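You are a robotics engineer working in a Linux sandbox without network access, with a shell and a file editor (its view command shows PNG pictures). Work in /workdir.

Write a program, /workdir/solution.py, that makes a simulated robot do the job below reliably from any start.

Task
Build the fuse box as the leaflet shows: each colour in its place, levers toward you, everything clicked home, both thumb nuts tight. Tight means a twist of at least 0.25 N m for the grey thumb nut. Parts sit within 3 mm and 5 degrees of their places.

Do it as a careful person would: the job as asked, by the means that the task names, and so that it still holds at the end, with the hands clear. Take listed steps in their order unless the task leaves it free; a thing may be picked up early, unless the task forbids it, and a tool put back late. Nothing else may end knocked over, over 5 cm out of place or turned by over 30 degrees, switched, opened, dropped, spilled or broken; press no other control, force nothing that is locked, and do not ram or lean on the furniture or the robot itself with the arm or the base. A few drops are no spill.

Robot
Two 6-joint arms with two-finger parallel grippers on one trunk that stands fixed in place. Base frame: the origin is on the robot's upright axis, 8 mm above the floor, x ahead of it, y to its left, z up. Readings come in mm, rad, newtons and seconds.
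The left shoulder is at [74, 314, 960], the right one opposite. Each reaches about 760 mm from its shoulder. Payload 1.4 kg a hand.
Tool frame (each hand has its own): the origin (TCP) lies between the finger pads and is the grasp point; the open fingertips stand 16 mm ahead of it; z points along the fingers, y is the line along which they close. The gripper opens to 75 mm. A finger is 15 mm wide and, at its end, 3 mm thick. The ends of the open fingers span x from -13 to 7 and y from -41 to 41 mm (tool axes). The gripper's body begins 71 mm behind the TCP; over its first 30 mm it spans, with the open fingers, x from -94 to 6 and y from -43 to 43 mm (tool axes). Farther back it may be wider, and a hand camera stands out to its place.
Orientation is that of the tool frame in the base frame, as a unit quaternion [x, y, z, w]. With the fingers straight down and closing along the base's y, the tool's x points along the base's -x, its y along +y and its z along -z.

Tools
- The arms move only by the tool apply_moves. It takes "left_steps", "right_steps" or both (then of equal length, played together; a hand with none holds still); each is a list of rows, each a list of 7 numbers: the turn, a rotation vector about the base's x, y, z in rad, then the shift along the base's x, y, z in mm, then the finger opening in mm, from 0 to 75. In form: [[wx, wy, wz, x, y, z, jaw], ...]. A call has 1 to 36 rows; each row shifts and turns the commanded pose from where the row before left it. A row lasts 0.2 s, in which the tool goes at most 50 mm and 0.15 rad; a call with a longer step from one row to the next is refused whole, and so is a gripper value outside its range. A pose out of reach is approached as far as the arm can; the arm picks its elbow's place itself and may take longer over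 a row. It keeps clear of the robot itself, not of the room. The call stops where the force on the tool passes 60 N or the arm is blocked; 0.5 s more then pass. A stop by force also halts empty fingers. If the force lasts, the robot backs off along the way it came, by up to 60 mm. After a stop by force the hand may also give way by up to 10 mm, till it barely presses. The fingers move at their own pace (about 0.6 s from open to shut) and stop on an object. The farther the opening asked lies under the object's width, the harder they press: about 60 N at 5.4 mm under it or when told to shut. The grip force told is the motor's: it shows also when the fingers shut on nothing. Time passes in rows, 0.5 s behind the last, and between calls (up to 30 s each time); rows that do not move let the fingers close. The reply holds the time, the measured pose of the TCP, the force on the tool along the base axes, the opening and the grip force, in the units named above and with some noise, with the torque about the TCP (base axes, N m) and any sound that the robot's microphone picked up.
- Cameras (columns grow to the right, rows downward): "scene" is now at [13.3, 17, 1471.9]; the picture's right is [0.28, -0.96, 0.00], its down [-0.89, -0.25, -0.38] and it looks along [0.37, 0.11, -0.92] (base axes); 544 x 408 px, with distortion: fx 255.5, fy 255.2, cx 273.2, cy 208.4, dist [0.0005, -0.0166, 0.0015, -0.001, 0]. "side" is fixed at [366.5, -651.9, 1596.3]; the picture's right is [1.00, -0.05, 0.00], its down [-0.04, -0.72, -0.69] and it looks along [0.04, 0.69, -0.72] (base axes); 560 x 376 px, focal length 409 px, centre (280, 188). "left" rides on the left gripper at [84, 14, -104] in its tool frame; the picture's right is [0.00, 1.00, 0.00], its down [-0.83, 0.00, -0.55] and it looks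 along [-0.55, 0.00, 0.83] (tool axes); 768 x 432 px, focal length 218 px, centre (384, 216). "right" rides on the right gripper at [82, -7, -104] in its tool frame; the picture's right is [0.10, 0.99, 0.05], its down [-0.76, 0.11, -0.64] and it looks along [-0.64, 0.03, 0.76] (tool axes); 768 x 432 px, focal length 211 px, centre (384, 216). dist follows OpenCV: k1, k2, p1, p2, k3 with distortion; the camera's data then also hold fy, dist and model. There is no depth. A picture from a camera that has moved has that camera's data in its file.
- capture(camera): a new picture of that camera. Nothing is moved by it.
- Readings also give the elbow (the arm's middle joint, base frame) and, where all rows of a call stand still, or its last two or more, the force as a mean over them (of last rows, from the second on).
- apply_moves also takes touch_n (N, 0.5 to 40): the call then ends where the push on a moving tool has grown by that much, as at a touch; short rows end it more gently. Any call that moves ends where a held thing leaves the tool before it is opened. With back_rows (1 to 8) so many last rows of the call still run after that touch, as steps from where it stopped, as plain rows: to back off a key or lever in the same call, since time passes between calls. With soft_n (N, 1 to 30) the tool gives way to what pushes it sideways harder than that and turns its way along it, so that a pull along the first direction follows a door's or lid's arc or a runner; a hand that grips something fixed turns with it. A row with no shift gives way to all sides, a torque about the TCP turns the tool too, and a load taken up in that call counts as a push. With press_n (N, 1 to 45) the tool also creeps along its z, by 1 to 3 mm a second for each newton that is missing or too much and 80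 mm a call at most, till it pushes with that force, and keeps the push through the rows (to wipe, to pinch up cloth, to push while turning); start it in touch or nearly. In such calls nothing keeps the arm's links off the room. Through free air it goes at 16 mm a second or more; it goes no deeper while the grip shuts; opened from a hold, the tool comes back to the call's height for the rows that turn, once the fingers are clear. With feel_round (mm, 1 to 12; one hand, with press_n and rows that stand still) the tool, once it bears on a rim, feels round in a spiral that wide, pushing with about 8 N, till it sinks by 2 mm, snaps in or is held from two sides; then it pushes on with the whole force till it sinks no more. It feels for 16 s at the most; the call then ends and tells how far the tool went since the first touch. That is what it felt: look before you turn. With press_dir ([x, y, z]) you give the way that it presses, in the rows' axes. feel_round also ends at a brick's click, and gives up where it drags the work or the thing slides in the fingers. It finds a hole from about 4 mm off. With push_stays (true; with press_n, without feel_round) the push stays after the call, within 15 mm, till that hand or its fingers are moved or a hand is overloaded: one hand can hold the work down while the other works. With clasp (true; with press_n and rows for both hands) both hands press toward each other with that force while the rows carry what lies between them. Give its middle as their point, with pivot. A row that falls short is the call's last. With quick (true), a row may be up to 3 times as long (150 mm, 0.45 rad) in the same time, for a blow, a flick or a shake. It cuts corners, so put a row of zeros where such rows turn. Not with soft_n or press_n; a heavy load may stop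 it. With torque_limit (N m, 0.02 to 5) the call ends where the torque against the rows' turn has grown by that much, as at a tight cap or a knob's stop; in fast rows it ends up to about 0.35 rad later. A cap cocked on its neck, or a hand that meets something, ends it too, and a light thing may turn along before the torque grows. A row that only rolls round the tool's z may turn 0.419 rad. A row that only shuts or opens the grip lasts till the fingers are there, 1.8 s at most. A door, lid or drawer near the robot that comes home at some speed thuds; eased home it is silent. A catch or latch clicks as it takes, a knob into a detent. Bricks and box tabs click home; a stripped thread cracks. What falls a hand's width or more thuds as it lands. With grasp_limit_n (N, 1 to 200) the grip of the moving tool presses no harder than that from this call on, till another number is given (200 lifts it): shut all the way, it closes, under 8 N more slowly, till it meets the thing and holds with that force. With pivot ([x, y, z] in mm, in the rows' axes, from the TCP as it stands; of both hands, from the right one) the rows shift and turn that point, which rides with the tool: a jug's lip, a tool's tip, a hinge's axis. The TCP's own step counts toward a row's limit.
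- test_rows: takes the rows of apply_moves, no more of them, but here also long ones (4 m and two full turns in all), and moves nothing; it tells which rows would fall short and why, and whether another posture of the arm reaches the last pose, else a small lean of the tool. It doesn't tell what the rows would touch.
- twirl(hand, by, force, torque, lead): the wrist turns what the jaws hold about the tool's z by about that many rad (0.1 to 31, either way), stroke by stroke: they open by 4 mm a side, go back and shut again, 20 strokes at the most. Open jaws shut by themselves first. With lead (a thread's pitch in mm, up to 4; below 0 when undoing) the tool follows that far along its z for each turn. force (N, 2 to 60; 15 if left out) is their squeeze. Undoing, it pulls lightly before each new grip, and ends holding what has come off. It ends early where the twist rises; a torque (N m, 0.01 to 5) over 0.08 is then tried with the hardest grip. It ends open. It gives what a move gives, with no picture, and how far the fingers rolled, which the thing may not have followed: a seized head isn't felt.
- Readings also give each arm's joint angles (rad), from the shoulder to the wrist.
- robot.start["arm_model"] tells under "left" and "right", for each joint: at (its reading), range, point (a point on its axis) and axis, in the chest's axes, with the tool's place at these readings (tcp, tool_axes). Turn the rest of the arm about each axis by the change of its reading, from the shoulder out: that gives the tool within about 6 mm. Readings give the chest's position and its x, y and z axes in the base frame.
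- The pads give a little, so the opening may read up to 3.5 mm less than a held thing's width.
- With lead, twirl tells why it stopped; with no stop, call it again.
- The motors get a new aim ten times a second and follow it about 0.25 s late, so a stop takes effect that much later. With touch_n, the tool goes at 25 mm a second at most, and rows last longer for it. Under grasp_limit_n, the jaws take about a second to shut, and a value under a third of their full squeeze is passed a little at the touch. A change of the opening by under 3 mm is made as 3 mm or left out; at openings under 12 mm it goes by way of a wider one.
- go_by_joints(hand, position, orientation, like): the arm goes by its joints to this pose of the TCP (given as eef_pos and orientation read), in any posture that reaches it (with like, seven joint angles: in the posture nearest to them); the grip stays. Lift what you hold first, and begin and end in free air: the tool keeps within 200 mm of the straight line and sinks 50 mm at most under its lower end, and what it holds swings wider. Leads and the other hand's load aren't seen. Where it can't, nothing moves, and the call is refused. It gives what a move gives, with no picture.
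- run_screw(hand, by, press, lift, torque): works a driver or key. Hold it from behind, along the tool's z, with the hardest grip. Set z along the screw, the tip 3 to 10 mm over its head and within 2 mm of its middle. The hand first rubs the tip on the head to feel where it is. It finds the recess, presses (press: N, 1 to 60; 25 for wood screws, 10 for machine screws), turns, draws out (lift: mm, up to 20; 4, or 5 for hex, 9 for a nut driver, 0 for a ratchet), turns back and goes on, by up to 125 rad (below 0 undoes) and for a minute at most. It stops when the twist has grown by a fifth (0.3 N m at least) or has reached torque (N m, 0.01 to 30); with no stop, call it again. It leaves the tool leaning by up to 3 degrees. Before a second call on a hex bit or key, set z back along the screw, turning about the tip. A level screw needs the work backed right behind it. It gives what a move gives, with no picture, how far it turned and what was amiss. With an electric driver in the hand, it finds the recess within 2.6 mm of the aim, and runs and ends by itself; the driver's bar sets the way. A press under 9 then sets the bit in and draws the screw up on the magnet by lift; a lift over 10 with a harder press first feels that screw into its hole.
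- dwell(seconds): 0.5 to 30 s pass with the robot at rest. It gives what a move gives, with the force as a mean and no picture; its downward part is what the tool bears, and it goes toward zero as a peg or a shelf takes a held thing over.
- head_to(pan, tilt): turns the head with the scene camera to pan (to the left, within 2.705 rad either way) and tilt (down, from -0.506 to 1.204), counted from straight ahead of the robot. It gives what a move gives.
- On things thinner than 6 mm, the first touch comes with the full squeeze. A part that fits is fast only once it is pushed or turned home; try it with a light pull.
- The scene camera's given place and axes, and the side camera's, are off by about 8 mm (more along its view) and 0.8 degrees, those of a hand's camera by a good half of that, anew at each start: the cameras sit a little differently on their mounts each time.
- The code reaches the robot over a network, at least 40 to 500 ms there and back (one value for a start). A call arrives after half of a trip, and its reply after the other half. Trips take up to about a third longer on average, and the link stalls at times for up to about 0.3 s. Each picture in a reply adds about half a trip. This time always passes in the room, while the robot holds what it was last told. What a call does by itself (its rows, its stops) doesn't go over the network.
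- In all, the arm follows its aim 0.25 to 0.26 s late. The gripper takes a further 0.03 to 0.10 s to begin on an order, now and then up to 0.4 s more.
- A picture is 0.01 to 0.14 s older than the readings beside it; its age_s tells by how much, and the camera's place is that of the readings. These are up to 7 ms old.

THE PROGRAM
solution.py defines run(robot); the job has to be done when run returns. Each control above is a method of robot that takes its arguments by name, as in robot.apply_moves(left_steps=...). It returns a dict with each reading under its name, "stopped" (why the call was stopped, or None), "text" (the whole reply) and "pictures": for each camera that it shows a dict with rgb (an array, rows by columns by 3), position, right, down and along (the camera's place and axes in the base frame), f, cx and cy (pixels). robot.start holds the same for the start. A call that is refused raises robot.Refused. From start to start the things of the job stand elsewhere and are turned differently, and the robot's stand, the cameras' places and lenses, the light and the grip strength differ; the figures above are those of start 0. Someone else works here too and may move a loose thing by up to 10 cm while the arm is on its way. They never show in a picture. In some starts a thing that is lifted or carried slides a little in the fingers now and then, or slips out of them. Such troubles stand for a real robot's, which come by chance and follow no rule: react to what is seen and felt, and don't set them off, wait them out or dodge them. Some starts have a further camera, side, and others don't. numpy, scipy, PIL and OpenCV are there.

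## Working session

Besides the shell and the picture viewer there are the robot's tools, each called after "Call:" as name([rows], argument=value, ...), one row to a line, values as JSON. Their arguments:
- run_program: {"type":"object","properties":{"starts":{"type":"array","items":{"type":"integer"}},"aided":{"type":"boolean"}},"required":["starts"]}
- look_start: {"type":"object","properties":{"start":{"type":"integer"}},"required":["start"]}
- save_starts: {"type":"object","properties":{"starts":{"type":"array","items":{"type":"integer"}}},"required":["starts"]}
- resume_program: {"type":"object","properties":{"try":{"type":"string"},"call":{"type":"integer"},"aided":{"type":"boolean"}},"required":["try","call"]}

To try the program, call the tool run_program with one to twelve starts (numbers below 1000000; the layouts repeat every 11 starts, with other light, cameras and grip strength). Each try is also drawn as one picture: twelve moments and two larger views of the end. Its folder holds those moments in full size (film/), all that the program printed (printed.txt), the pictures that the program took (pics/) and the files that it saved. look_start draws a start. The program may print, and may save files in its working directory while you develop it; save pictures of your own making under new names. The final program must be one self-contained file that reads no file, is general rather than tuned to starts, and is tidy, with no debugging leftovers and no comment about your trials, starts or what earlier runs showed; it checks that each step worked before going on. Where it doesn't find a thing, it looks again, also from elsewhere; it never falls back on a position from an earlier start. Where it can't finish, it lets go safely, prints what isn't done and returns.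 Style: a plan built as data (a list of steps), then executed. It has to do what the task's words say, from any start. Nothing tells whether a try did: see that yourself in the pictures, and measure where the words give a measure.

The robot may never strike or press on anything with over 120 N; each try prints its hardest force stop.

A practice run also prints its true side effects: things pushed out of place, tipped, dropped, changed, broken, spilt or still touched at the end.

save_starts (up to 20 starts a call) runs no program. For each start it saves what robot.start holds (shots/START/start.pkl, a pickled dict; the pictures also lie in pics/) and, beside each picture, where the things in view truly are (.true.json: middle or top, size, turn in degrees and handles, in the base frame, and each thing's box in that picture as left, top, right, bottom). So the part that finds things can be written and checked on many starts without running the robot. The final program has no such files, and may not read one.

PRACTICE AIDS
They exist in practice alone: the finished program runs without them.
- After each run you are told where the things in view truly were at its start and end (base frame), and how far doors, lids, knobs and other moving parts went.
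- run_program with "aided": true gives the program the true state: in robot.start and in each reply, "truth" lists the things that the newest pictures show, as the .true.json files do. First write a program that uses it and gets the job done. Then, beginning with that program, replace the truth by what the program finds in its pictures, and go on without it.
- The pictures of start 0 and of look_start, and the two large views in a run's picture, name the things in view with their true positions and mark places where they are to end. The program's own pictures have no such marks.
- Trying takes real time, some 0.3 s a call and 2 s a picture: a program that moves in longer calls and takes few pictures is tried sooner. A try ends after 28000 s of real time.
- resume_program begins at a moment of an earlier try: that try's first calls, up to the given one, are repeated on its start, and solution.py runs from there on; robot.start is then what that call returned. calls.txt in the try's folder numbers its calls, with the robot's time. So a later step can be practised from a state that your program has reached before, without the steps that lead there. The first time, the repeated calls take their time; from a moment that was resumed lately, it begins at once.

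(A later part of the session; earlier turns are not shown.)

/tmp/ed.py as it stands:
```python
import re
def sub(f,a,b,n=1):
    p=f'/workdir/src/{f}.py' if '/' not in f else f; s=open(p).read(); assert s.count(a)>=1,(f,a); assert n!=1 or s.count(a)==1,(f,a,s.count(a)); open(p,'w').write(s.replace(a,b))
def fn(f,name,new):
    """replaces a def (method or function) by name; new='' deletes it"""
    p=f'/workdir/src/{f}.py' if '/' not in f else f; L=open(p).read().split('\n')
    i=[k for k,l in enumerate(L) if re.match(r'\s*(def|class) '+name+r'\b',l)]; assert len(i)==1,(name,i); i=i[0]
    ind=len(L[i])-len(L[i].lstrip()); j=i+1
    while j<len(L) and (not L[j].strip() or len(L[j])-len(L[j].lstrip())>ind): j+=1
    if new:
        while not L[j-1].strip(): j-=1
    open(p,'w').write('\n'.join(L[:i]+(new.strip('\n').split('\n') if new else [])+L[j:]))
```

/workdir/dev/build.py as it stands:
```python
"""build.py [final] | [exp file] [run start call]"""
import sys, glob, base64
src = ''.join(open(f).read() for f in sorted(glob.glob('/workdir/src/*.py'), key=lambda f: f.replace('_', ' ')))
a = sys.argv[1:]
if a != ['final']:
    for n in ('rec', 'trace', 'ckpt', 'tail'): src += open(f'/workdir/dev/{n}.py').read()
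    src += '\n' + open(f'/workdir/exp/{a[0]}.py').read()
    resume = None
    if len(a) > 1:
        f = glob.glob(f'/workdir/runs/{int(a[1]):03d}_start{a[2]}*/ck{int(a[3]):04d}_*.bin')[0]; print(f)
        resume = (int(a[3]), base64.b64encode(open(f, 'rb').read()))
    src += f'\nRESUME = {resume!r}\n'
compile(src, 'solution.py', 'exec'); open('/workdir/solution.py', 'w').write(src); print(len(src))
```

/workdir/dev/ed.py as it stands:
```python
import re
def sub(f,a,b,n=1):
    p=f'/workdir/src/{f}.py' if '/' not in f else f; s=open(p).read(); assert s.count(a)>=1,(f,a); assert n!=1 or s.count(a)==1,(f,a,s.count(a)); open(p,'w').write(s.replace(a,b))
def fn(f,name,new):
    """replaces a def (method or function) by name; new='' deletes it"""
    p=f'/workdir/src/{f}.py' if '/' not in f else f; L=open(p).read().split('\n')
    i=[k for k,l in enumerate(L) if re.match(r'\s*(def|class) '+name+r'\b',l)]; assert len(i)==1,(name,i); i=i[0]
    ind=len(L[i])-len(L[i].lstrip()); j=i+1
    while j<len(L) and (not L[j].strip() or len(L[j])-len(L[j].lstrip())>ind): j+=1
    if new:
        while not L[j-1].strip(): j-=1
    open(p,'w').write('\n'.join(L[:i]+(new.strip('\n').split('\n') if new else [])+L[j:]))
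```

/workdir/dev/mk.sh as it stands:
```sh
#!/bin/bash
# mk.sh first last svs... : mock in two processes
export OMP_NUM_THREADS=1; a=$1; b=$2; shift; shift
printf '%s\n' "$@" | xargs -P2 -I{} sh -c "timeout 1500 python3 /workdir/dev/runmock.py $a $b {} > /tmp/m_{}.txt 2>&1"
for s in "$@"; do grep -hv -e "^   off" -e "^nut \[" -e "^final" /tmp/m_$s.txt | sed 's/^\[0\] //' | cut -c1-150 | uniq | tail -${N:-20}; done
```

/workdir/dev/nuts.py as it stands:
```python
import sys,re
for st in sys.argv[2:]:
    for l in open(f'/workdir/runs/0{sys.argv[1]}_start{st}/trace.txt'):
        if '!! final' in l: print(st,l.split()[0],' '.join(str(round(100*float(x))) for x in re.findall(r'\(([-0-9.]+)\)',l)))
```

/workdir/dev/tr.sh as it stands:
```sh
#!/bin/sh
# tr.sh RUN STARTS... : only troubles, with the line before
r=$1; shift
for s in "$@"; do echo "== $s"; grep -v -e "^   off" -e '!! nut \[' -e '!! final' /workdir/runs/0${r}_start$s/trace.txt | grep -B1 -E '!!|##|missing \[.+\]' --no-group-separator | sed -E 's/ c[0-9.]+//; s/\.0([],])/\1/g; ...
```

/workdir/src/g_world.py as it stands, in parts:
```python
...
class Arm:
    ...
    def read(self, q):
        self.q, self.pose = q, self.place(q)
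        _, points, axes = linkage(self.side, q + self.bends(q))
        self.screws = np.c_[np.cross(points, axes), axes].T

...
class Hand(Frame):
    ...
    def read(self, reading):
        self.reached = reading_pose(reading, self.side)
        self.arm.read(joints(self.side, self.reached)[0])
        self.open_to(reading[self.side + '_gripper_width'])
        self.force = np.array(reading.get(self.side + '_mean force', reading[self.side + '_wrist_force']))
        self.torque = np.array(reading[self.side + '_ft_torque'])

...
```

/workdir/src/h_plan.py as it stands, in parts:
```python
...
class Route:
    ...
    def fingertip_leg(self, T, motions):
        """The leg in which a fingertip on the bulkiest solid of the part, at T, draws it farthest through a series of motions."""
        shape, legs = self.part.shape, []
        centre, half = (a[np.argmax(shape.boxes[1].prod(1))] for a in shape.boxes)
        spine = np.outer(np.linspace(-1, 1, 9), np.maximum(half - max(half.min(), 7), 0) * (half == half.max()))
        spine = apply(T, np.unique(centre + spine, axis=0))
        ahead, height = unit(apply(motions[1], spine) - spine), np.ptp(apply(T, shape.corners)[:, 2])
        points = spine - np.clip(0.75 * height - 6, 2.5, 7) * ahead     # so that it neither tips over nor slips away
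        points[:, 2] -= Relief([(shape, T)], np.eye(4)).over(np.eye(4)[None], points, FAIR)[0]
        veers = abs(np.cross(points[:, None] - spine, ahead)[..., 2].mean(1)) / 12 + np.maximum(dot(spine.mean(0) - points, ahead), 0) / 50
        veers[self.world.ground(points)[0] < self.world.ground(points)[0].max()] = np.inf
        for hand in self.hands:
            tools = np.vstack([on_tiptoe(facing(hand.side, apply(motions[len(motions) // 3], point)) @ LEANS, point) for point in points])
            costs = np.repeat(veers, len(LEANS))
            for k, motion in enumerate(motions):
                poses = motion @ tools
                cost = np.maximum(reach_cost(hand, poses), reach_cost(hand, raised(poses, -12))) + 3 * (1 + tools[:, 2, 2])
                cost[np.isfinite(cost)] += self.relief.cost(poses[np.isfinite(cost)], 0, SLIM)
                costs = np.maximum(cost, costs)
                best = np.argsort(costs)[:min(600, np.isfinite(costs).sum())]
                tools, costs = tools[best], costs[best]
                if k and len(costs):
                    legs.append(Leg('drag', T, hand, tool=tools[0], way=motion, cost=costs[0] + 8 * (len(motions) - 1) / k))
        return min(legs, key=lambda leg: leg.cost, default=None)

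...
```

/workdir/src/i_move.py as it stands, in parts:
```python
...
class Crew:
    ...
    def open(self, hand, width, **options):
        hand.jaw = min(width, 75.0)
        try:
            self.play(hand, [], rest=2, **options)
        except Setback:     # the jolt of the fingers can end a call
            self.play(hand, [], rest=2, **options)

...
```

```bash
cd /workdir && python3 - <<'E'
exec(open('dev/ed.py').read())
sub('h_plan', "np.clip(0.75 * height - 6, 2.5, 7)", "np.clip(0.75 * height - 6, 3.3, 7)")
E
N=200 dev/mk.sh 10 19 30_81 30_85 > /tmp/all.txt; grep -h -e ': ' -e FAIL -e calls /tmp/all.txt; rm -rf bak/src_15; cp -r src bak/src_15; python3 dev/build.py all
```

```text
start 30_81 calls 531 pics 186 time 94
start 30_85 calls 386 pics 147 time 72
159995
```

Call:
run_program(starts=[99,100,103,96,102,104,98], aided=true)

```text
start 99: the program ran to its end; ended at 2893 s after 1499 calls; force stops 0; side effects: none; picture: runs/032_start99/film.png
truly, at the start (base frame, mm): cable grommet middle [435.0, -151.0, 750.0], turned 117.0 degrees; cable grommet middle [461.0, -268.0, 741.0], turned -26.0 degrees; brown comb busbar middle [597.0, 217.0, 753.0], turned 118.0 degrees; blue comb busbar middle [587.0, 359.0, 744.0], turned 92.0 degrees; fuse box cover middle [619.0, -77.0, 770.0], turned 101.0 degrees; green earth bar middle [427.0, -87.0, 747.0], turned 10.0 degrees; residual current switch middle [570.0, 560.0, 758.0], turned 60.0 degrees; twenty amp breaker middle [334.0, 526.0, 776.0], turned 100.0 degrees; sixteen amp breaker middle [385.0, 324.0, 776.0], turned 95.0 degrees; ten amp breaker middle [444.0, 520.0, 776.0], turned -90.0 degrees; sixteen amp breaker middle [354.0, 379.0, 776.0], turned -81.0 degrees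; twenty amp breaker middle [457.0, 445.0, 776.0], turned -77.0 degrees; ten amp breaker middle [330.0, 482.0, 776.0], turned 88.0 degrees; sixteen amp breaker middle [469.0, 375.0, 776.0], turned 102.0 degrees; two amp breaker middle [450.0, 410.0, 775.0], turned -73.0 degrees; night rate contactor middle [352.0, 430.0, 775.0], turned 106.0 degrees
truly, at the end (base frame, mm): cable grommet middle [540.0, 257.0, 757.0], turned 102.0 degrees; cable grommet middle [558.0, 171.0, 757.0], turned 102.0 degrees; brown comb busbar middle [432.0, 189.0, 796.0], turned 102.0 degrees; blue comb busbar middle [509.0, 206.0, 796.0], turned 102.0 degrees; fuse box cover middle [472.0, 199.0, 796.0], turned -78.0 degrees; green earth bar middle [411.0, 185.0, 768.0], turned 102.0 degrees; residual current switch middle [454.0, 275.0, 787.0], turned -78.0 degrees; twenty amp breaker middle [460.0, 249.0, 786.0], turned -78.0 degrees; sixteen amp breaker middle [471.0, 198.0, 786.0], turned -79.0 degrees; ten amp breaker middle [478.0, 164.0, 785.0], turned -77.0 degrees; sixteen amp breaker middle [463.0, 232.0, 786.0], turned -79.0 degrees; twenty amp breaker middle [474.0, 181.0, 786.0], turned -78.0 degrees; ten amp breaker middle [467.0, 215.0, 785.0], turned -79.0 degrees; sixteen amp breaker middle [481.0, 146.0, 786.0], turned -77.0 degrees; two amp breaker middle [485.0, 129.0, 785.0], turned -78.0 degrees; night rate contactor middle [488.0, 112.0, 784.0], turned -77.0 degrees
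calls 1500 cpu 248

start 100: the program ran to its end; ended at 2739 s after 1464 calls; force stops 0; side effects: none; picture: runs/032_start100/film.png
truly, at the start (base frame, mm): cable grommet middle [428.0, -105.0, 751.0], turned 107.0 degrees; cable grommet middle [538.0, -176.0, 751.0], turned -116.0 degrees; brown comb busbar middle [647.0, 428.0, 736.0], turned 101.0 degrees; blue comb busbar middle [648.0, 246.0, 757.0], turned 104.0 degrees; fuse box cover middle [624.0, -45.0, 772.0], turned 97.0 degrees; green earth bar middle [417.0, 7.0, 750.0], turned -86.0 degrees; residual current switch middle [491.0, 668.0, 760.0], turned 128.0 degrees; twenty amp breaker middle [361.0, 394.0, 778.0], turned 109.0 degrees; sixteen amp breaker middle [465.0, 421.0, 778.0], turned -61.0 degrees; ten amp breaker middle [461.0, 466.0, 777.0], turned 107.0 degrees; sixteen amp breaker middle [348.0, 498.0, 778.0], turned -97.0 degrees; twenty amp breaker middle [485.0, 513.0, 778.0], turned 98.0 degrees; ten amp breaker middle [464.0, 554.0, 777.0], turned 108.0 degrees; sixteen amp breaker middle [357.0, 449.0, 778.0], turned -80.0 degrees; two amp breaker middle [345.0, 584.0, 777.0], turned 47.0 degrees; night rate contactor middle [280.0, 528.0, 749.0], turned -170.0 degrees
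truly, at the end (base frame, mm): cable grommet middle [549.0, 211.0, 759.0], turned -80.0 degrees; cable grommet middle [533.0, 299.0, 759.0], turned -79.0 degrees; brown comb busbar middle [421.0, 232.0, 798.0], turned -79.0 degrees; blue comb busbar middle [499.0, 247.0, 798.0], turned -79.0 degrees; fuse box cover middle [461.0, 241.0, 798.0], turned -79.0 degrees; green earth bar middle [398.0, 228.0, 770.0], turned -79.0 degrees; residual current switch middle [445.0, 318.0, 789.0], turned -80.0 degrees; twenty amp breaker middle [450.0, 292.0, 788.0], turned -80.0 degrees; sixteen amp breaker middle [460.0, 239.0, 788.0], turned -80.0 degrees; ten amp breaker middle [456.0, 257.0, 787.0], turned -80.0 degrees; sixteen amp breaker middle [470.0, 187.0, 788.0], turned -79.0 degrees; twenty amp breaker middle [463.0, 222.0, 788.0], turned -79.0 degrees; ten amp breaker middle [466.0, 204.0, 787.0], turned -79.0 degrees; sixteen amp breaker middle [453.0, 275.0, 788.0], turned -80.0 degrees; two amp breaker middle [473.0, 169.0, 787.0], turned -79.0 degrees; night rate contactor middle [476.0, 152.0, 786.0], turned -79.0 degrees
calls 1465 cpu 317

start 103: the program ran to its end; ended at 2481 s after 1433 calls; force stops 0; side effects: none; picture: runs/032_start103/film.png
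truly, at the start (base frame, mm): cable grommet middle [471.0, -320.0, 762.0], turned 45.0 degrees; cable grommet middle [336.0, -155.0, 753.0], turned -12.0 degrees; brown comb busbar middle [644.0, 41.0, 767.0], turned -82.0 degrees; blue comb busbar middle [693.0, 48.0, 767.0], turned -82.0 degrees; fuse box cover middle [655.0, -222.0, 782.0], turned 104.0 degrees; green earth bar middle [483.0, -197.0, 761.0], turned 83.0 degrees; residual current switch middle [647.0, 361.0, 770.0], turned 117.0 degrees; twenty amp breaker middle [536.0, 300.0, 788.0], turned 72.0 degrees; sixteen amp breaker middle [436.0, 228.0, 788.0], turned -65.0 degrees; ten amp breaker middle [538.0, 208.0, 787.0], turned -85.0 degrees; sixteen amp breaker middle [439.0, 174.0, 788.0], turned 111.0 degrees; twenty amp breaker middle [397.0, 378.0, 788.0], turned -17.0 degrees; ten amp breaker middle [412.0, 291.0, 787.0], turned 138.0 degrees; sixteen amp breaker middle [556.0, 242.0, 788.0], turned 88.0 degrees; two amp breaker middle [508.0, 347.0, 787.0], turned -92.0 degrees; night rate contactor middle [534.0, 417.0, 762.0], turned 150.0 degrees
truly, at the end (base frame, mm): cable grommet middle [600.0, -14.0, 769.0], turned 94.0 degrees; cable grommet middle [594.0, 71.0, 769.0], turned 94.0 degrees; brown comb busbar middle [480.0, 20.0, 807.0], turned -86.0 degrees; blue comb busbar middle [557.0, 26.0, 807.0], turned -86.0 degrees; fuse box cover middle [519.0, 24.0, 807.0], turned -86.0 degrees; green earth bar middle [458.0, 18.0, 780.0], turned 94.0 degrees; residual current switch middle [512.0, 100.0, 798.0], turned -86.0 degrees; twenty amp breaker middle [520.0, 6.0, 798.0], turned -85.0 degrees; sixteen amp breaker middle [516.0, 57.0, 797.0], turned -85.0 degrees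; ten amp breaker middle [517.0, 40.0, 797.0], turned -85.0 degrees; sixteen amp breaker middle [518.0, 23.0, 797.0], turned -85.0 degrees; twenty amp breaker middle [514.0, 74.0, 798.0], turned -85.0 degrees; ten amp breaker middle [521.0, -11.0, 797.0], turned -85.0 degrees; sixteen amp breaker middle [522.0, -28.0, 797.0], turned -85.0 degrees; two amp breaker middle [523.0, -45.0, 796.0], turned -85.0 degrees; night rate contactor middle [525.0, -62.0, 796.0], turned -85.0 degrees
calls 1434 cpu 241

start 96: the program ran to its end; ended at 1991 s after 1155 calls; force stops 0; side effects: none; picture: runs/032_start96/film.png
truly, at the start (base frame, mm): cable grommet middle [409.0, -84.0, 762.0], turned -88.0 degrees; cable grommet middle [382.0, -141.0, 759.0], turned 174.0 degrees; brown comb busbar middle [595.0, 280.0, 763.0], turned -97.0 degrees; blue comb busbar middle [644.0, 245.0, 768.0], turned -84.0 degrees; fuse box cover middle [601.0, -93.0, 783.0], turned -86.0 degrees; green earth bar middle [397.0, 6.0, 759.0], turned -89.0 degrees; residual current switch middle [462.0, 648.0, 771.0], turned 119.0 degrees; twenty amp breaker middle [514.0, 451.0, 789.0], turned -73.0 degrees; sixteen amp breaker middle [388.0, 408.0, 789.0], turned -92.0 degrees; ten amp breaker middle [360.0, 593.0, 788.0], turned -102.0 degrees; sixteen amp breaker middle [385.0, 495.0, 789.0], turned -100.0 degrees; twenty amp breaker middle [486.0, 503.0, 789.0], turned -84.0 degrees; ten amp breaker middle [376.0, 447.0, 788.0], turned 96.0 degrees; sixteen amp breaker middle [365.0, 544.0, 789.0], turned -80.0 degrees; two amp breaker middle [518.0, 398.0, 788.0], turned 109.0 degrees; night rate contactor middle [499.0, 556.0, 787.0], turned -89.0 degrees
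truly, at the end (base frame, mm): cable grommet middle [538.0, 282.0, 770.0], turned -83.0 degrees; cable grommet middle [549.0, 194.0, 770.0], turned 97.0 degrees; brown comb busbar middle [424.0, 224.0, 809.0], turned -83.0 degrees; blue comb busbar middle [503.0, 233.0, 809.0], turned 97.0 degrees; fuse box cover middle [464.0, 230.0, 808.0], turned -83.0 degrees; green earth bar middle [401.0, 222.0, 781.0], turned 96.0 degrees; residual current switch middle [454.0, 308.0, 799.0], turned -84.0 degrees; twenty amp breaker middle [457.0, 282.0, 799.0], turned -84.0 degrees; sixteen amp breaker middle [459.0, 264.0, 799.0], turned -84.0 degrees; ten amp breaker middle [467.0, 194.0, 798.0], turned -84.0 degrees; sixteen amp breaker middle [469.0, 176.0, 799.0], turned -84.0 degrees; twenty amp breaker middle [465.0, 211.0, 799.0], turned -84.0 degrees; ten amp breaker middle [461.0, 246.0, 798.0], turned -84.0 degrees; sixteen amp breaker middle [463.0, 229.0, 799.0], turned -84.0 degrees; two amp breaker middle [471.0, 159.0, 798.0], turned -84.0 degrees; night rate contactor middle [473.0, 141.0, 797.0], turned -84.0 degrees
calls 1156 cpu 216

start 102: the program ran to its end; ended at 2702 s after 1623 calls; force stops 0; side effects: none; picture: runs/032_start102/film.png
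truly, at the start (base frame, mm): cable grommet middle [361.0, -408.0, 751.0], turned -108.0 degrees; cable grommet middle [482.0, -541.0, 743.0], turned 160.0 degrees; brown comb busbar middle [634.0, -120.0, 757.0], turned -100.0 degrees; blue comb busbar middle [658.0, -143.0, 746.0], turned 80.0 degrees; fuse box cover middle [555.0, -375.0, 771.0], turned 79.0 degrees; green earth bar middle [374.0, -330.0, 749.0], turned 168.0 degrees; residual current switch middle [740.0, 267.0, 760.0], turned 111.0 degrees; twenty amp breaker middle [592.0, 111.0, 777.0], turned -88.0 degrees; sixteen amp breaker middle [502.0, 209.0, 777.0], turned 97.0 degrees; ten amp breaker middle [510.0, 291.0, 776.0], turned -107.0 degrees; sixteen amp breaker middle [499.0, 175.0, 777.0], turned -86.0 degrees; twenty amp breaker middle [598.0, 161.0, 777.0], turned 68.0 degrees; ten amp breaker middle [503.0, 136.0, 776.0], turned -80.0 degrees; sixteen amp breaker middle [482.0, 60.0, 777.0], turned -112.0 degrees; two amp breaker middle [609.0, 55.0, 776.0], turned -69.0 degrees; night rate contactor middle [616.0, 221.0, 775.0], turned 98.0 degrees
truly, at the end (base frame, mm): cable grommet middle [591.0, -60.0, 759.0], turned -97.0 degrees; cable grommet middle [580.0, -144.0, 759.0], turned -97.0 degrees; brown comb busbar middle [471.0, -89.0, 796.0], turned -97.0 degrees; blue comb busbar middle [547.0, -97.0, 796.0], turned 83.0 degrees; fuse box cover middle [510.0, -92.0, 796.0], turned -97.0 degrees; green earth bar middle [450.0, -86.0, 769.0], turned 83.0 degrees; residual current switch middle [518.0, -17.0, 787.0], turned -98.0 degrees; twenty amp breaker middle [507.0, -110.0, 787.0], turned -97.0 degrees; sixteen amp breaker middle [503.0, -143.0, 786.0], turned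 -97.0 degrees; ten amp breaker middle [511.0, -76.0, 786.0], turned -97.0 degrees; sixteen amp breaker middle [509.0, -93.0, 786.0], turned -97.0 degrees; twenty amp breaker middle [515.0, -42.0, 787.0], turned -98.0 degrees; ten amp breaker middle [505.0, -126.0, 786.0], turned -97.0 degrees; sixteen amp breaker middle [513.0, -59.0, 786.0], turned -98.0 degrees; two amp breaker middle [501.0, -160.0, 785.0], turned -97.0 degrees; night rate contactor middle [499.0, -177.0, 785.0], turned -97.0 degrees
calls 1624 cpu 340

start 104: the program ran to its end; ended at 2683 s after 1452 calls; force stops 0; side effects: none; picture: runs/032_start104/film.png
truly, at the start (base frame, mm): cable grommet middle [357.0, -424.0, 753.0], turned -65.0 degrees; cable grommet middle [393.0, -522.0, 751.0], turned -63.0 degrees; brown comb busbar middle [631.0, -94.0, 748.0], turned 80.0 degrees; blue comb busbar middle [678.0, -143.0, 739.0], turned -105.0 degrees; fuse box cover middle [534.0, -397.0, 773.0], turned 79.0 degrees; green earth bar middle [364.0, -316.0, 752.0], turned -67.0 degrees; residual current switch middle [649.0, 247.0, 761.0], turned 60.0 degrees; twenty amp breaker middle [454.0, 108.0, 779.0], turned -103.0 degrees; sixteen amp breaker middle [570.0, 175.0, 778.0], turned 95.0 degrees; ten amp breaker middle [485.0, 248.0, 778.0], turned 93.0 degrees; sixteen amp breaker middle [461.0, 146.0, 778.0], turned -116.0 degrees; twenty amp breaker middle [542.0, 21.0, 779.0], turned 71.0 degrees; ten amp breaker middle [470.0, 192.0, 778.0], turned -100.0 degrees; sixteen amp breaker middle [442.0, 37.0, 778.0], turned -115.0 degrees; two amp breaker middle [557.0, 129.0, 777.0], turned -101.0 degrees; night rate contactor middle [548.0, 78.0,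 777.0], turned 72.0 degrees
truly, at the end (base frame, mm): cable grommet middle [554.0, -97.0, 761.0], turned -100.0 degrees; cable grommet middle [539.0, -180.0, 761.0], turned 79.0 degrees; brown comb busbar middle [434.0, -118.0, 797.0], turned -100.0 degrees; blue comb busbar middle [508.0, -131.0, 797.0], turned -101.0 degrees; fuse box cover middle [472.0, -123.0, 797.0], turned -101.0 degrees; green earth bar middle [414.0, -114.0, 771.0], turned 80.0 degrees; residual current switch middle [485.0, -51.0, 789.0], turned -101.0 degrees; twenty amp breaker middle [480.0, -75.0, 788.0], turned -101.0 degrees; sixteen amp breaker middle [462.0, -174.0, 788.0], turned -101.0 degrees; ten amp breaker middle [465.0, -158.0, 787.0], turned -101.0 degrees; sixteen amp breaker middle [471.0, -125.0, 788.0], turned -101.0 degrees; twenty amp breaker middle [468.0, -141.0, 788.0], turned -101.0 degrees; ten amp breaker middle [474.0, -108.0, 787.0], turned -101.0 degrees; sixteen amp breaker middle [477.0, -92.0, 788.0], turned -101.0 degrees; two amp breaker middle [459.0, -190.0, 787.0], turned -100.0 degrees; night rate contactor middle [456.0, -207.0, 786.0], turned -100.0 degrees
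calls 1453 cpu 346

start 98: the program ran to its end; ended at 3080 s after 1728 calls; force stops 0; side effects: none; picture: runs/032_start98/film.png
truly, at the start (base frame, mm): cable grommet middle [419.0, -306.0, 756.0], turned -95.0 degrees; cable grommet middle [390.0, -174.0, 752.0], turned -147.0 degrees; brown comb busbar middle [634.0, 53.0, 757.0], turned 78.0 degrees; blue comb busbar middle [686.0, 35.0, 761.0], turned -87.0 degrees; fuse box cover middle [628.0, -257.0, 777.0], turned 93.0 degrees; green earth bar middle [440.0, -174.0, 755.0], turned -76.0 degrees; residual current switch middle [634.0, 414.0, 765.0], turned -96.0 degrees; twenty amp breaker middle [411.0, 396.0, 783.0], turned -89.0 degrees; sixteen amp breaker middle [526.0, 360.0, 783.0], turned 72.0 degrees; ten amp breaker middle [427.0, 313.0, 782.0], turned -97.0 degrees; sixteen amp breaker middle [565.0, 247.0, 783.0], turned -69.0 degrees; twenty amp breaker middle [565.0, 308.0, 783.0], turned -72.0 degrees; ten amp breaker middle [413.0, 361.0, 782.0], turned 89.0 degrees; sixteen amp breaker middle [553.0, 197.0, 783.0], turned -97.0 degrees; two amp breaker middle [428.0, 253.0, 782.0], turned 93.0 degrees; night rate contactor middle [446.0, 204.0, 781.0], turned -57.0 degrees
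truly, at the end (base frame, mm): cable grommet middle [590.0, -18.0, 764.0], turned -87.0 degrees; cable grommet middle [586.0, 72.0, 764.0], turned -87.0 degrees; brown comb busbar middle [465.0, 21.0, 803.0], turned 93.0 degrees; blue comb busbar middle [687.0, 24.0, 761.0], turned -87.0 degrees; fuse box cover middle [506.0, 24.0, 803.0], turned -87.0 degrees; green earth bar middle [443.0, 20.0, 775.0], turned -87.0 degrees; residual current switch middle [502.0, 104.0, 794.0], turned -87.0 degrees; twenty amp breaker middle [506.0, 6.0, 793.0], turned -87.0 degrees; sixteen amp breaker middle [504.0, 59.0, 793.0], turned -87.0 degrees; ten amp breaker middle [507.0, -12.0, 792.0], turned -86.0 degrees; sixteen amp breaker middle [505.0, 23.0, 793.0], turned -87.0 degrees; twenty amp breaker middle [503.0, 77.0, 793.0], turned -86.0 degrees; ten amp breaker middle [505.0, 41.0, 792.0], turned -87.0 degrees; sixteen amp breaker middle [508.0, -30.0, 793.0], turned -87.0 degrees; two amp breaker middle [509.0, -48.0, 792.0], turned -86.0 degrees; night rate contactor middle [510.0, -66.0, 791.0], turned -87.0 degrees
failed blue busbar 1245
calls 1729 cpu 535
```

```bash
cd /workdir; N=70 W=120 dev/tr.sh 32 98 99 100 103 96 102 104; python3 dev/nuts.py 32 99 100 103 96 102 104 98 | awk '{print $1,$(NF-3),$(NF-2),$(NF-1),$NF}' | xargs
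```

```text
== 98
[736] brown busbar pick l at[0,0,10] yy z[0.3,0,-1] sk20 lean16
[747] !! fingers shut to 0.0 mm, not 5.7 mm
[791] brown busbar hand_over r at[0,0,10] yy z[0.5,0,-0.9] sk0.0 lean74
[793] !! brown busbar has slid in the fingers
[793] brown busbar hand_over r at[0,0,12] yy z[0.7,0,-0.7] sk0.0 lean54
[797] !! brown busbar is not as it seemed
[797] brown busbar hand_over r at[-24,0,12] yy z[0.7,0,-0.7] sk0.0 lean54
[816] !! fingers shut to 0.0 mm, not 5.7 mm
[816] brown busbar hand_over r at[-24,0,12] yy z[0.7,0,-0.7] sk0.0 lean54
[821] !! brown busbar is not as it seemed
[821] brown busbar hand_over r at[-48,0,12] yy z[0.7,0,-0.7] sk0.0 lean54
[839] !! fingers shut to 0.0 mm, not 5.7 mm
[839] brown busbar hand_over r at[-48,0,12] yy z[0.7,0,-0.7] sk0.0 lean54
[856] !! fingers shut to 0.0 mm, not 5.7 mm
[856] brown busbar hand_over r at[-48,0,12] yy z[0.7,0,-0.7] sk0.0 lean54
[876] !! fingers shut to 0.0 mm, not 5.7 mm
[876] brown busbar hand_over r at[-48,0,12] yy z[0.7,0,-0.7] sk0.0 lean54
[892] !! stopped in row 2 (left hand): the held thing left the tool
[892] !! brown busbar has slipped out
[944] brown busbar hand_over r at[0,0,10] yy z[-0.3,0,-1] sk0.0 lean63
[948] !! brown busbar is not as it seemed
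[948] brown busbar hand_over r at[-24,0,10] yy z[-0.5,0,-0.9] sk0.0 lean33
[951] !! brown busbar has slid in the fingers
[951] brown busbar hand_over r at[0,0,10] yy z[-0.3,0,-1] sk0.0 lean63
[955] !! brown busbar is not as it seemed
[1001] blue busbar pick l at[-72,0,12] yy z[0.5,0,-0.9] sk27 lean30
[1009] !! fingers do not get round the blue busbar
[1009] blue busbar pick l at[72,0,12] yy z[-0.5,0,-0.9] sk-27 lean30
[1020] !! fingers do not get round the blue busbar
[1020] blue busbar pick l at[24,0,8] yy z[-0.3,0,-1] sk-34 lean15
[1029] !! fingers do not get round the blue busbar
[1029] blue busbar pick l at[-24,0,8] yy z[0.3,0,-1] sk34 lean15
[1040] !! fingers do not get round the blue busbar
[1040] blue busbar pick l at[-24,0,10] yy z[0.5,0,-0.9] sk34 lean30
[1048] !! fingers do not get round the blue busbar
[1048] blue busbar pick l at[24,0,10] yy z[-0.5,0,-0.9] sk-34 lean30
[1057] !! fingers do not get round the blue busbar
[1057] blue busbar pick l at[-48,0,10] yy z[0.3,0,-1] sk34 lean15
[1064] !! fingers do not get round the blue busbar
[1064] blue busbar pick l at[48,0,10] yy z[-0.3,0,-1] sk-34 lean15
[1072] !! fingers do not get round the blue busbar
[1072] blue busbar pick l at[0,0,12] yy z[0.7,0,-0.7] sk34 lean45
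[1084] !! fingers shut to 10.1 mm, not 5.7 mm
[1092] blue busbar pick l at[0,0,12] yy z[-0.7,0,-0.7] sk-34 lean45
[1104] !! fingers shut to 10.1 mm, not 5.7 mm
[1145] blue busbar pick l at[-24,0,8] yy z[0.3,0,-1] sk34 lean15
[1158] !! fingers do not get round the blue busbar
[1158] blue busbar pick l at[24,0,8] yy z[-0.3,0,-1] sk-34 lean15
[1168] !! fingers do not get round the blue busbar
[1168] blue busbar pick l at[0,0,12] yy z[-0.7,0,-0.7] sk-34 lean45
[1178] !! fingers do not get round the blue busbar
[1178] blue busbar pick l at[0,0,12] yy z[0.7,0,-0.7] sk34 lean45
[1187] !! fingers do not get round the blue busbar
[1187] blue busbar pick l at[-72,0,12] yy z[0.5,0,-0.9] sk27 lean30
[1199] !! fingers do not get round the blue busbar
[1199] blue busbar pick l at[72,0,12] yy z[-0.5,0,-0.9] sk-27 lean30
[1207] !! fingers do not get round the blue busbar
[1207] blue busbar pick l at[48,0,8] yy z[-0.3,0,-1] sk-34 lean15
[1214] !! fingers do not get round the blue busbar
[1214] blue busbar pick l at[-48,0,8] yy z[0.3,0,-1] sk34 lean15
[1223] !! fingers do not get round the blue busbar
[1223] blue busbar pick l at[48,0,10] yy z[-0.5,0,-0.9] sk-34 lean30
[1235] !! fingers do not get round the blue busbar
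[1235] blue busbar pick l at[-48,0,10] yy z[0.5,0,-0.9] sk34 lean30
[1245] !! fingers do not get round the blue busbar
## failed blue busbar 1245
[1563] nut fit
## calls 1729 cpu 535
== 99
[818] brown busbar pick l at[23,0,10] yy z[-0.3,0,-1] sk-6 lean13
[820] !! brown busbar is not where it was
[1344] nut fit
[1465] !! stopped in row 19 (left hand): the held thing left the tool
## calls 1500 cpu 248
== 100
[42] grommet pick l at[0,0,15] yy z[-0.5,0,-0.9] sk0 lean30
[57] !! fingers shut to 16.4 mm, not 11.5 mm
[66] grommet pick l at[0,4,17] yx z[0,-0.7,-0.7] sk0 lean45
[77] !! fingers do not get round the grommet
[159] grommet pick l at[0,4,11] yx z[0,-0.7,-0.7] sk0 lean45
[167] !! fingers do not get round the grommet
[778] orange pick r at[5,0,55] yy z[-0.9,0,-0.5] sk0 lean30
[781] !! orange is not where it was
[865] brown busbar drag l from[-364,229,-8] by[-160,0,0] turn0 at[40,5,4] lean49
[868] !! brown busbar is not as it seemed
[879] brown busbar drag l from[-517,232,-8] by[0,-140,0] turn0 at[17,5,1] lean53
[882] !! brown busbar is not as it seemed
[1321] nut fit
## calls 1465 cpu 317
== 103
[1255] nut fit
## calls 1434 cpu 241
== 96
[766] strip pick l at[30,0,9] yy z[0,0,-1] sk0 lean0
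[768] !! strip is not where it was
[1007] nut fit
## calls 1156 cpu 216
== 102
[1089] cover pick l at[-111,5,48] yx z[0,-0,-1] sk0 lean11
[1092] !! cover is not where it was
[1485] nut fit
## calls 1624 cpu 340
== 104
[1306] nut fit
## calls 1453 cpu 346
99 41 47 46 48 99 45 39 50 56 100 39 45 45 53 100 38 41 69 49 103 42 45 45 48 103 41 37 56 50 96 44 43 46 52 96 34 45 52 63 102 46 39 37 43 102 41 52 40 52 102 40 46 53 49 104 33 41 51 50 104 44 45 48 47 98 45 42 51 47 98 32 38 53 51
```

```bash
cd /workdir && ./q "
L=loadlog(32,98); calls(L,1001,1020,'blue comb'); calls(L,1072,1084,'blue comb'); moves(L,'blue comb')
for e in L:
    if 'things' in e and 1000<e['n']<1030:
        print(e['n'],[(apply(T,kshape(k,e['scale']).middle).round(1).tolist(),T[2,:3].round(2).tolist(),n,round(float(u),2)) for k,T,n,u,h in e['things'] if k=='blue busbar'], apply(e['hands']['left'][0],PAD_MIDDLE).round(1))
show(L,[cap(L,n)['n'] for n in (1002,1007,1016,1080)],win=(234,60,534,280),s=2,mode='over')" | cut -c1-150; grep -h "blue busbar pick" runs/031_start87/trace.txt runs/028_start65/trace.txt runs/030_start76/trace.txt runs/032_start98/trace.txt | head -8
```

```text
1001 r 25 [-207.6, -585.3, 118.8]  -> [249.3, -531.1, 970.9] F [2, -2, 1] w 15.1 
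1002 l 25 [438.9, -419.4, -162.5]  -> [680.7, 106.9, 810.2] F [-9, 1, 1] w 14.8 
1003 cap l [687, 35, 761] y-87 t0 [752, 771] base 0.45
1004 l 2 [-0.4, 0.4, -7.6]  -> [680.4, 106.9, 802.3] F [1, 0, 0] w 14.8 
1005 cap l [687, 35, 761] y-87 t0 [752, 771] base 0.43
1006 l 4 [0.0, -0.0, -18.0]  -> [684.1, 106.5, 793.9] F [-10, 4, 11] w 14.8 
1007 cap l [689, 34, 762] y-87 t18 [752, 773] base 0.39
1008 l 4 [-0.8, -0.4, 24.0]  -> [680.9, 106.6, 804.6] F [-1, 0, -1] w 14.8 
1009 l 5 [-0.9, -0.8, -0.8]  -> [679.5, 106.2, 804.8] F [7, -2, -1] w 14.8 
1010 cap l [687, 34, 761] y-87 t0 [752, 771] base 0.43
1011 l 2 [0.3, -1.4, -2.9]  -> [680.0, 105.3, 803.5] F [2, 0, 0] w 14.8 
1012 l 2 [0.2, -0.5, -1.0]  -> [678.7, 104.8, 800.9] F [-1, 0, -2] w 14.8 
1013 l 2 [1.0, -0.2, 0.7]  -> [680.9, 104.7, 804.2] F [-4, 1, 0] w 14.8 
1014 l 2 [-0.4, -0.1, -1.5]  -> [681.3, 105.0, 802.9] F [-12, 3, 1] w 14.8 
1015 cap l [687, 34, 761] y-87 t0 [752, 771] base 0.41
1016 l 2 [-0.6, 0.4, -0.9]  -> [680.7, 105.0, 802.2] F [1, 0, 0] w 14.8 
1017 l 4 [0.0, -0.0, -18.0]  -> [683.9, 104.3, 793.9] F [-3, 1, 11] w 14.8 
1018 cap l [689, 34, 762] y-87 t17 [752, 773] base 0.41
1019 l 4 [-0.5, -0.5, 24.2]  -> [679.2, 104.6, 803.2] F [-1, 0, -1] w 14.8 
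1020 l 29 [4.5, -49.6, -1.7]  -> [684.7, 54.7, 805.9] F [1, 0, 1] w 14.8 
1072 l 34 [5.2, -41.2, -1.8]  -> [685.2, 32.3, 808.1] F [0, 0, 1] w 14.8 
1073 cap l [687, 30, 761] y-87 t0 [752, 771] base 0.50
1074 l 2 [-1.6, -0.9, -5.2]  -> [683.8, 31.6, 802.4] F [-9, 3, 2] w 14.8 
1075 cap l [687, 30, 761] y-87 t0 [752, 771] base 0.52
1076 l 4 [0.1, -0.0, -18.1]  -> [684.3, 28.1, 790.3] F [-1, 0, 2] w 14.8 
1077 cap l [689, 30, 762] y-87 t16 [752, 773] base 0.53
1078 l 2 [-0.7, 3.4, -6.0]  -> [682.2, 33.1, 779.4] F [4, -2, 0] w 14.8 
1079 l 2 [1.4, -1.2, 3.7]  -> [682.9, 32.8, 780.1] F [7, -3, -3] w 14.8 
1080 l 2 [0.8, -1.0, 3.1]  -> [683.7, 31.9, 781.7] F [6, -2, -2] w 14.8 
1081 l 2 [0.0, 0.0, 0.0] {'grasp_limit_n': 200} -> [682.2, 32.2, 781.4] F [3, -1, 0] w 10.1 
1082 l 2 [0.0, 0.0, 0.0]  -> [682.5, 32.1, 781.8] F [7, -2, -2] w 19.0 
1083 l 4 [-1.2, -0.1, 24.6]  -> [683.4, 31.5, 806.7] F [3, 0, -2] w 19.0 
1084 l 14 [-27.2, -30.1, 85.8]  -> [654.7, 2.6, 892.8] F [6, -4, -2] w 15.1 
3 [686.0, 35.0, 761.0] -87.0 0 [752.0, 771.0]
1007 [689.0, 34.0, 762.0] -87.0 18 [752.0, 773.0]
1030 [687.0, 33.0, 761.0] -87.0 0 [752.0, 771.0]
1038 [689.0, 32.0, 762.0] -87.0 20 [752.0, 773.0]
1069 [689.0, 30.0, 762.0] -87.0 15 [752.0, 772.0]
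1073 [687.0, 30.0, 761.0] -87.0 0 [752.0, 771.0]
1108 [688.0, 28.0, 761.0] -87.0 0 [752.0, 771.0]
1175 [687.0, 26.0, 762.0] -87.0 5 [752.0, 772.0]
1184 [689.0, 26.0, 762.0] -87.0 15 [752.0, 772.0]
1221 [689.0, 24.0, 762.0] -87.0 20 [752.0, 773.0]
1247 [687.0, 24.0, 761.0] -87.0 0 [752.0, 771.0]
1003 [([677.0, 33.6, 759.7], [0.0, -0.01, 1.0], 67, 0.43)] [673.5 104.9 796. ]
1005 [([677.1, 33.6, 759.6], [0.0, -0.01, 1.0], 68, 0.46)] [673.3 104.9 787.8]
1007 [([677.3, 33.5, 759.5], [0.0, -0.01, 1.0], 58, 0.19)] [677.6 105.3 781.8]
1010 [([677.3, 32.9, 759.6], [0.0, 0.01, 1.0], 68, 0.44)] [673.1 106.2 790.7]
1015 [([677.2, 33.1, 759.5], [-0.0, 0.01, 1.0], 67, 0.4)] [674.4 104.3 788.8]
1018 [([677.5, 33.1, 759.4], [-0.0, 0.01, 1.0], 59, 0.2)] [677.6 103.9 781.7]
1021 [([677.0, 32.6, 759.6], [-0.0, 0.01, 1.0], 194, 0.54)] [679.6  57.7 790.5]
1024 [([676.9, 32.6, 759.8], [-0.0, 0.02, 1.0], 210, 0.53)] [677.   56.9 784.4]
1027 [([677.4, 32.5, 759.9], [-0.0, 0.02, 1.0], 202, 0.3)] [680.   56.2 779.4]
[916] blue busbar pick c16.5 l at[48,0,12] yy z[-0.7,0.0,-0.7] sk-27 lean45
[815] blue busbar pick c17.4 l at[-24,0,8] yy z[0.3,0.0,-1.0] sk34 lean15
[989] blue busbar pick c15.3 l at[-48,0,10] yy z[0.3,0.0,-1.0] sk27 lean15
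[1004] blue busbar pick c16.5 l at[72,0,12] yy z[-0.5,0.0,-0.9] sk-27 lean30
[1001] blue busbar pick c17.5 l at[-72,0,12] yy z[0.5,0.0,-0.9] sk27 lean30
[1009] blue busbar pick c16.8 l at[72,0,12] yy z[-0.5,0.0,-0.9] sk-27 lean30
[1020] blue busbar pick c17.3 l at[24,0,8] yy z[-0.3,0.0,-1.0] sk-34 lean15
[1029] blue busbar pick c17.5 l at[-24,0,8] yy z[0.3,0.0,-1.0] sk34 lean15
```

View /workdir/v/a.png

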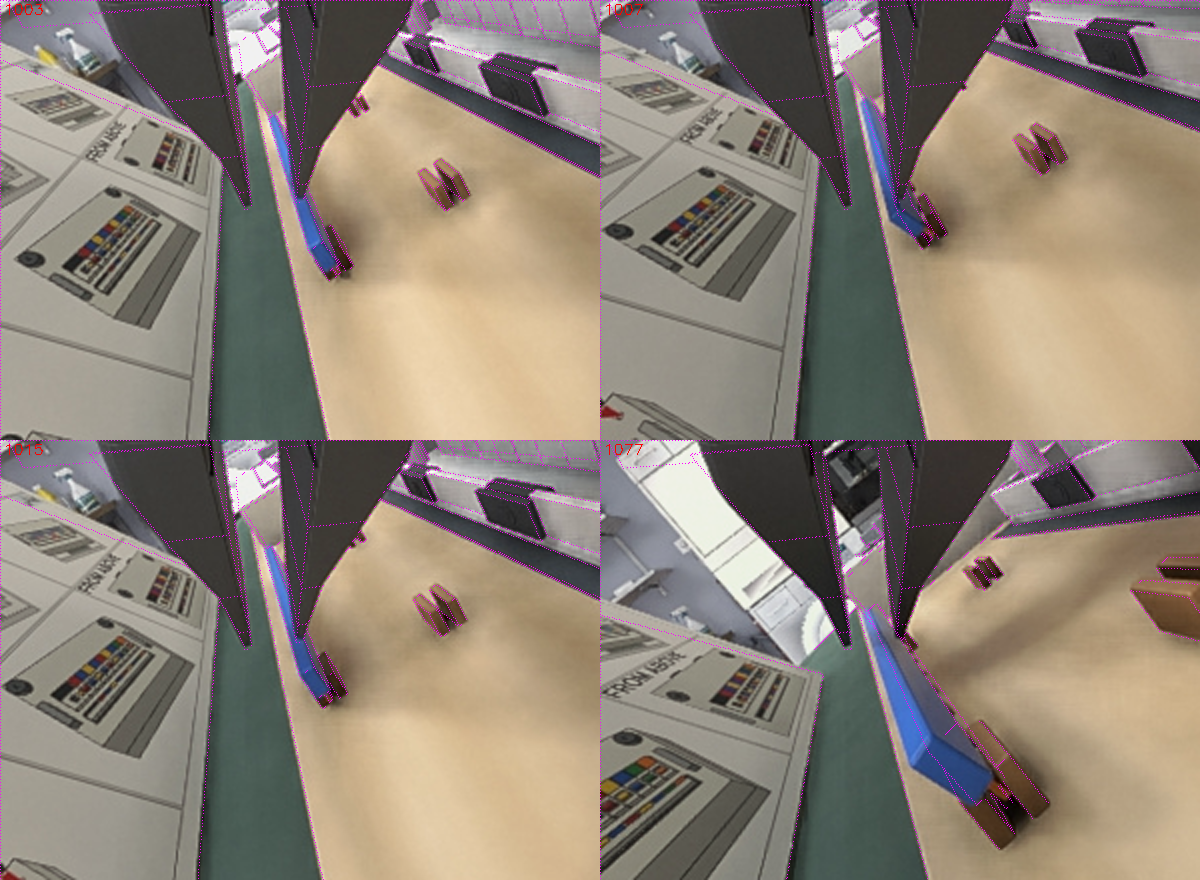

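```bash
cd /workdir && awk -F'[][]' '$2>=730 && $2<=1000' runs/032_start98/trace.txt | cut -c1-120 | grep -v '!!'; ./q "
L=loadlog(32,98)
for e in L:
    if 'things' in e and 780<e['n']<840:
        t=[(t['centre'],t['yaw'],t['tilt']) for t in e['r'].get('truth',[]) if 'brown' in t['name']]
        print(e['n'],e['kw']['camera'][0],[(apply(T,kshape(k,e['scale']).middle).round().tolist(),np.degrees(np.arccos(T[2,2])).round().item(),n,round(float(u),2)) for k,T,n,u,h in e['things'] if k=='brown busbar'],t, e['hands']['left'][1])
show(L,[cap(L,n)['n'] for n in (790,792,796,800,808,811)],win=(134,20,634,300),s=1,mode='over',cols=3)" | cut -c1-150
```

```text
[736] brown busbar pick c7.5 l at[0,0,10] yy z[0.3,0.0,-1.0] sk20 lean16
[755] brown busbar drag c37.1 l from[-20.0,143.0,-0.0] by[-30.0,20.0,0.0] turn21 at[-8.0,6.0,7.0] lean39
[765] brown busbar drag c37.1 l from[-44.0,163.0,-0.0] by[0.0,-0.0,0.0] turn17 at[54.0,4.0,11.0] lean32
[775] brown busbar pick c67.4 l at[53,7,2] yz z[-0.7,-0.7,0.0] sk34 lean45
[791] brown busbar hand_over c0.0 r at[0,0,10] yy z[0.5,0.0,-0.9] sk0.0 lean74
[793] brown busbar hand_over c21.0 r at[0,0,12] yy z[0.7,0.0,-0.7] sk0.0 lean54
[797] brown busbar hand_over c21.6 r at[-24,0,12] yy z[0.7,0.0,-0.7] sk0.0 lean54
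[816] brown busbar hand_over c21.6 r at[-24,0,12] yy z[0.7,0.0,-0.7] sk0.0 lean54
[821] brown busbar hand_over c22.4 r at[-48,0,12] yy z[0.7,0.0,-0.7] sk0.0 lean54
[839] brown busbar hand_over c23.1 r at[-48,0,12] yy z[0.7,0.0,-0.7] sk0.0 lean54
[856] brown busbar hand_over c23.1 r at[-48,0,12] yy z[0.7,0.0,-0.7] sk0.0 lean54
[876] brown busbar hand_over c23.1 r at[-48,0,12] yy z[0.7,0.0,-0.7] sk0.0 lean54
[934] brown busbar pick c22.3 l at[53,0,2] yz z[0.0,1.0,0.0] sk0 lean6
[944] brown busbar hand_over c0.0 r at[0,0,10] yy z[-0.3,0.0,-1.0] sk0.0 lean63
[948] brown busbar hand_over c20.5 r at[-24,0,10] yy z[-0.5,0.0,-0.9] sk0.0 lean33
[951] brown busbar hand_over c20.2 r at[0,0,10] yy z[-0.3,0.0,-1.0] sk0.0 lean63
[955] brown busbar hand_over c21.3 r at[-24,0,10] yy z[-0.5,0.0,-0.9] sk0.0 lean33
[974] brown busbar fit c4.4
783 l [([642.0, 79.0, 750.0], 90.0, 188, 0.48)] [([652.0, 80.0, 750.0], 81.0, 90)] 38.1
785 l [([642.0, 79.0, 750.0], 90.0, 126, 0.39)] [([652.0, 80.0, 750.0], 81.0, 90)] 38.1
790 l [([670.0, 87.0, 788.0], 90.0, 129, 0.05)] [([664.0, 83.0, 789.0], 98.0, 96)] 20.4
792 l [([418.0, -1.0, 934.0], 46.0, 127, 0.1)] [([420.0, 11.0, 925.0], 66.0, 64)] 20.2
794 l [([419.0, 2.0, 937.0], 21.0, 36, 0.29)] [([411.0, -5.0, 923.0], 64.0, 32)] 20.2
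796 r [([419.0, 1.0, 937.0], 21.0, 86, 0.07)] [([412.0, -6.0, 923.0], 64.0, 32)] 20.2
799 l [([421.0, 1.0, 939.0], 20.0, 41, 0.22)] [([414.0, -23.0, 924.0], 66.0, 30)] 20.2
801 r [([421.0, 1.0, 939.0], 20.0, 70, 0.09)] [([414.0, -23.0, 924.0], 66.0, 30)] 20.2
803 r [([421.0, 1.0, 939.0], 20.0, 69, 0.1)] [([414.0, -23.0, 924.0], 66.0, 30)] 20.2
806 r [([421.0, 1.0, 939.0], 20.0, 66, 0.07)] [([414.0, -23.0, 924.0], 66.0, 30)] 20.2
809 r [([421.0, 1.0, 939.0], 20.0, 68, 0.05)] [([414.0, -23.0, 925.0], 66.0, 30)] 20.2
810 l [([421.0, 1.0, 938.0], 20.0, 41, 0.2)] [([414.0, -23.0, 925.0], 66.0, 30)] 20.2
818 l [([421.0, 0.0, 940.0], 20.0, 41, 0.23)] [([415.0, -24.0, 926.0], 67.0, 30)] 19.9
820 r [([421.0, 0.0, 940.0], 20.0, 63, 0.08)] [([415.0, -24.0, 926.0], 67.0, 30)] 19.9
823 l [([418.0, -0.0, 939.0], 20.0, 51, 0.22)] [([411.0, -42.0, 924.0], 67.0, 30)] 19.9
825 r [([418.0, -0.0, 939.0], 20.0, 55, 0.11)] [([411.0, -42.0, 924.0], 67.0, 30)] 19.9
827 r [([418.0, -0.0, 939.0], 20.0, 56, 0.07)] [([411.0, -42.0, 924.0], 67.0, 30)] 19.9
830 r [([418.0, -0.0, 939.0], 20.0, 56, 0.08)] [([411.0, -42.0, 924.0], 67.0, 30)] 19.9
834 r [([418.0, -0.0, 939.0], 20.0, 54, 0.05)] [([411.0, -42.0, 924.0], 67.0, 30)] 19.9
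835 l [([418.0, -0.0, 939.0], 20.0, 48, 0.12)] [([411.0, -42.0, 924.0], 67.0, 30)] 19.9
```

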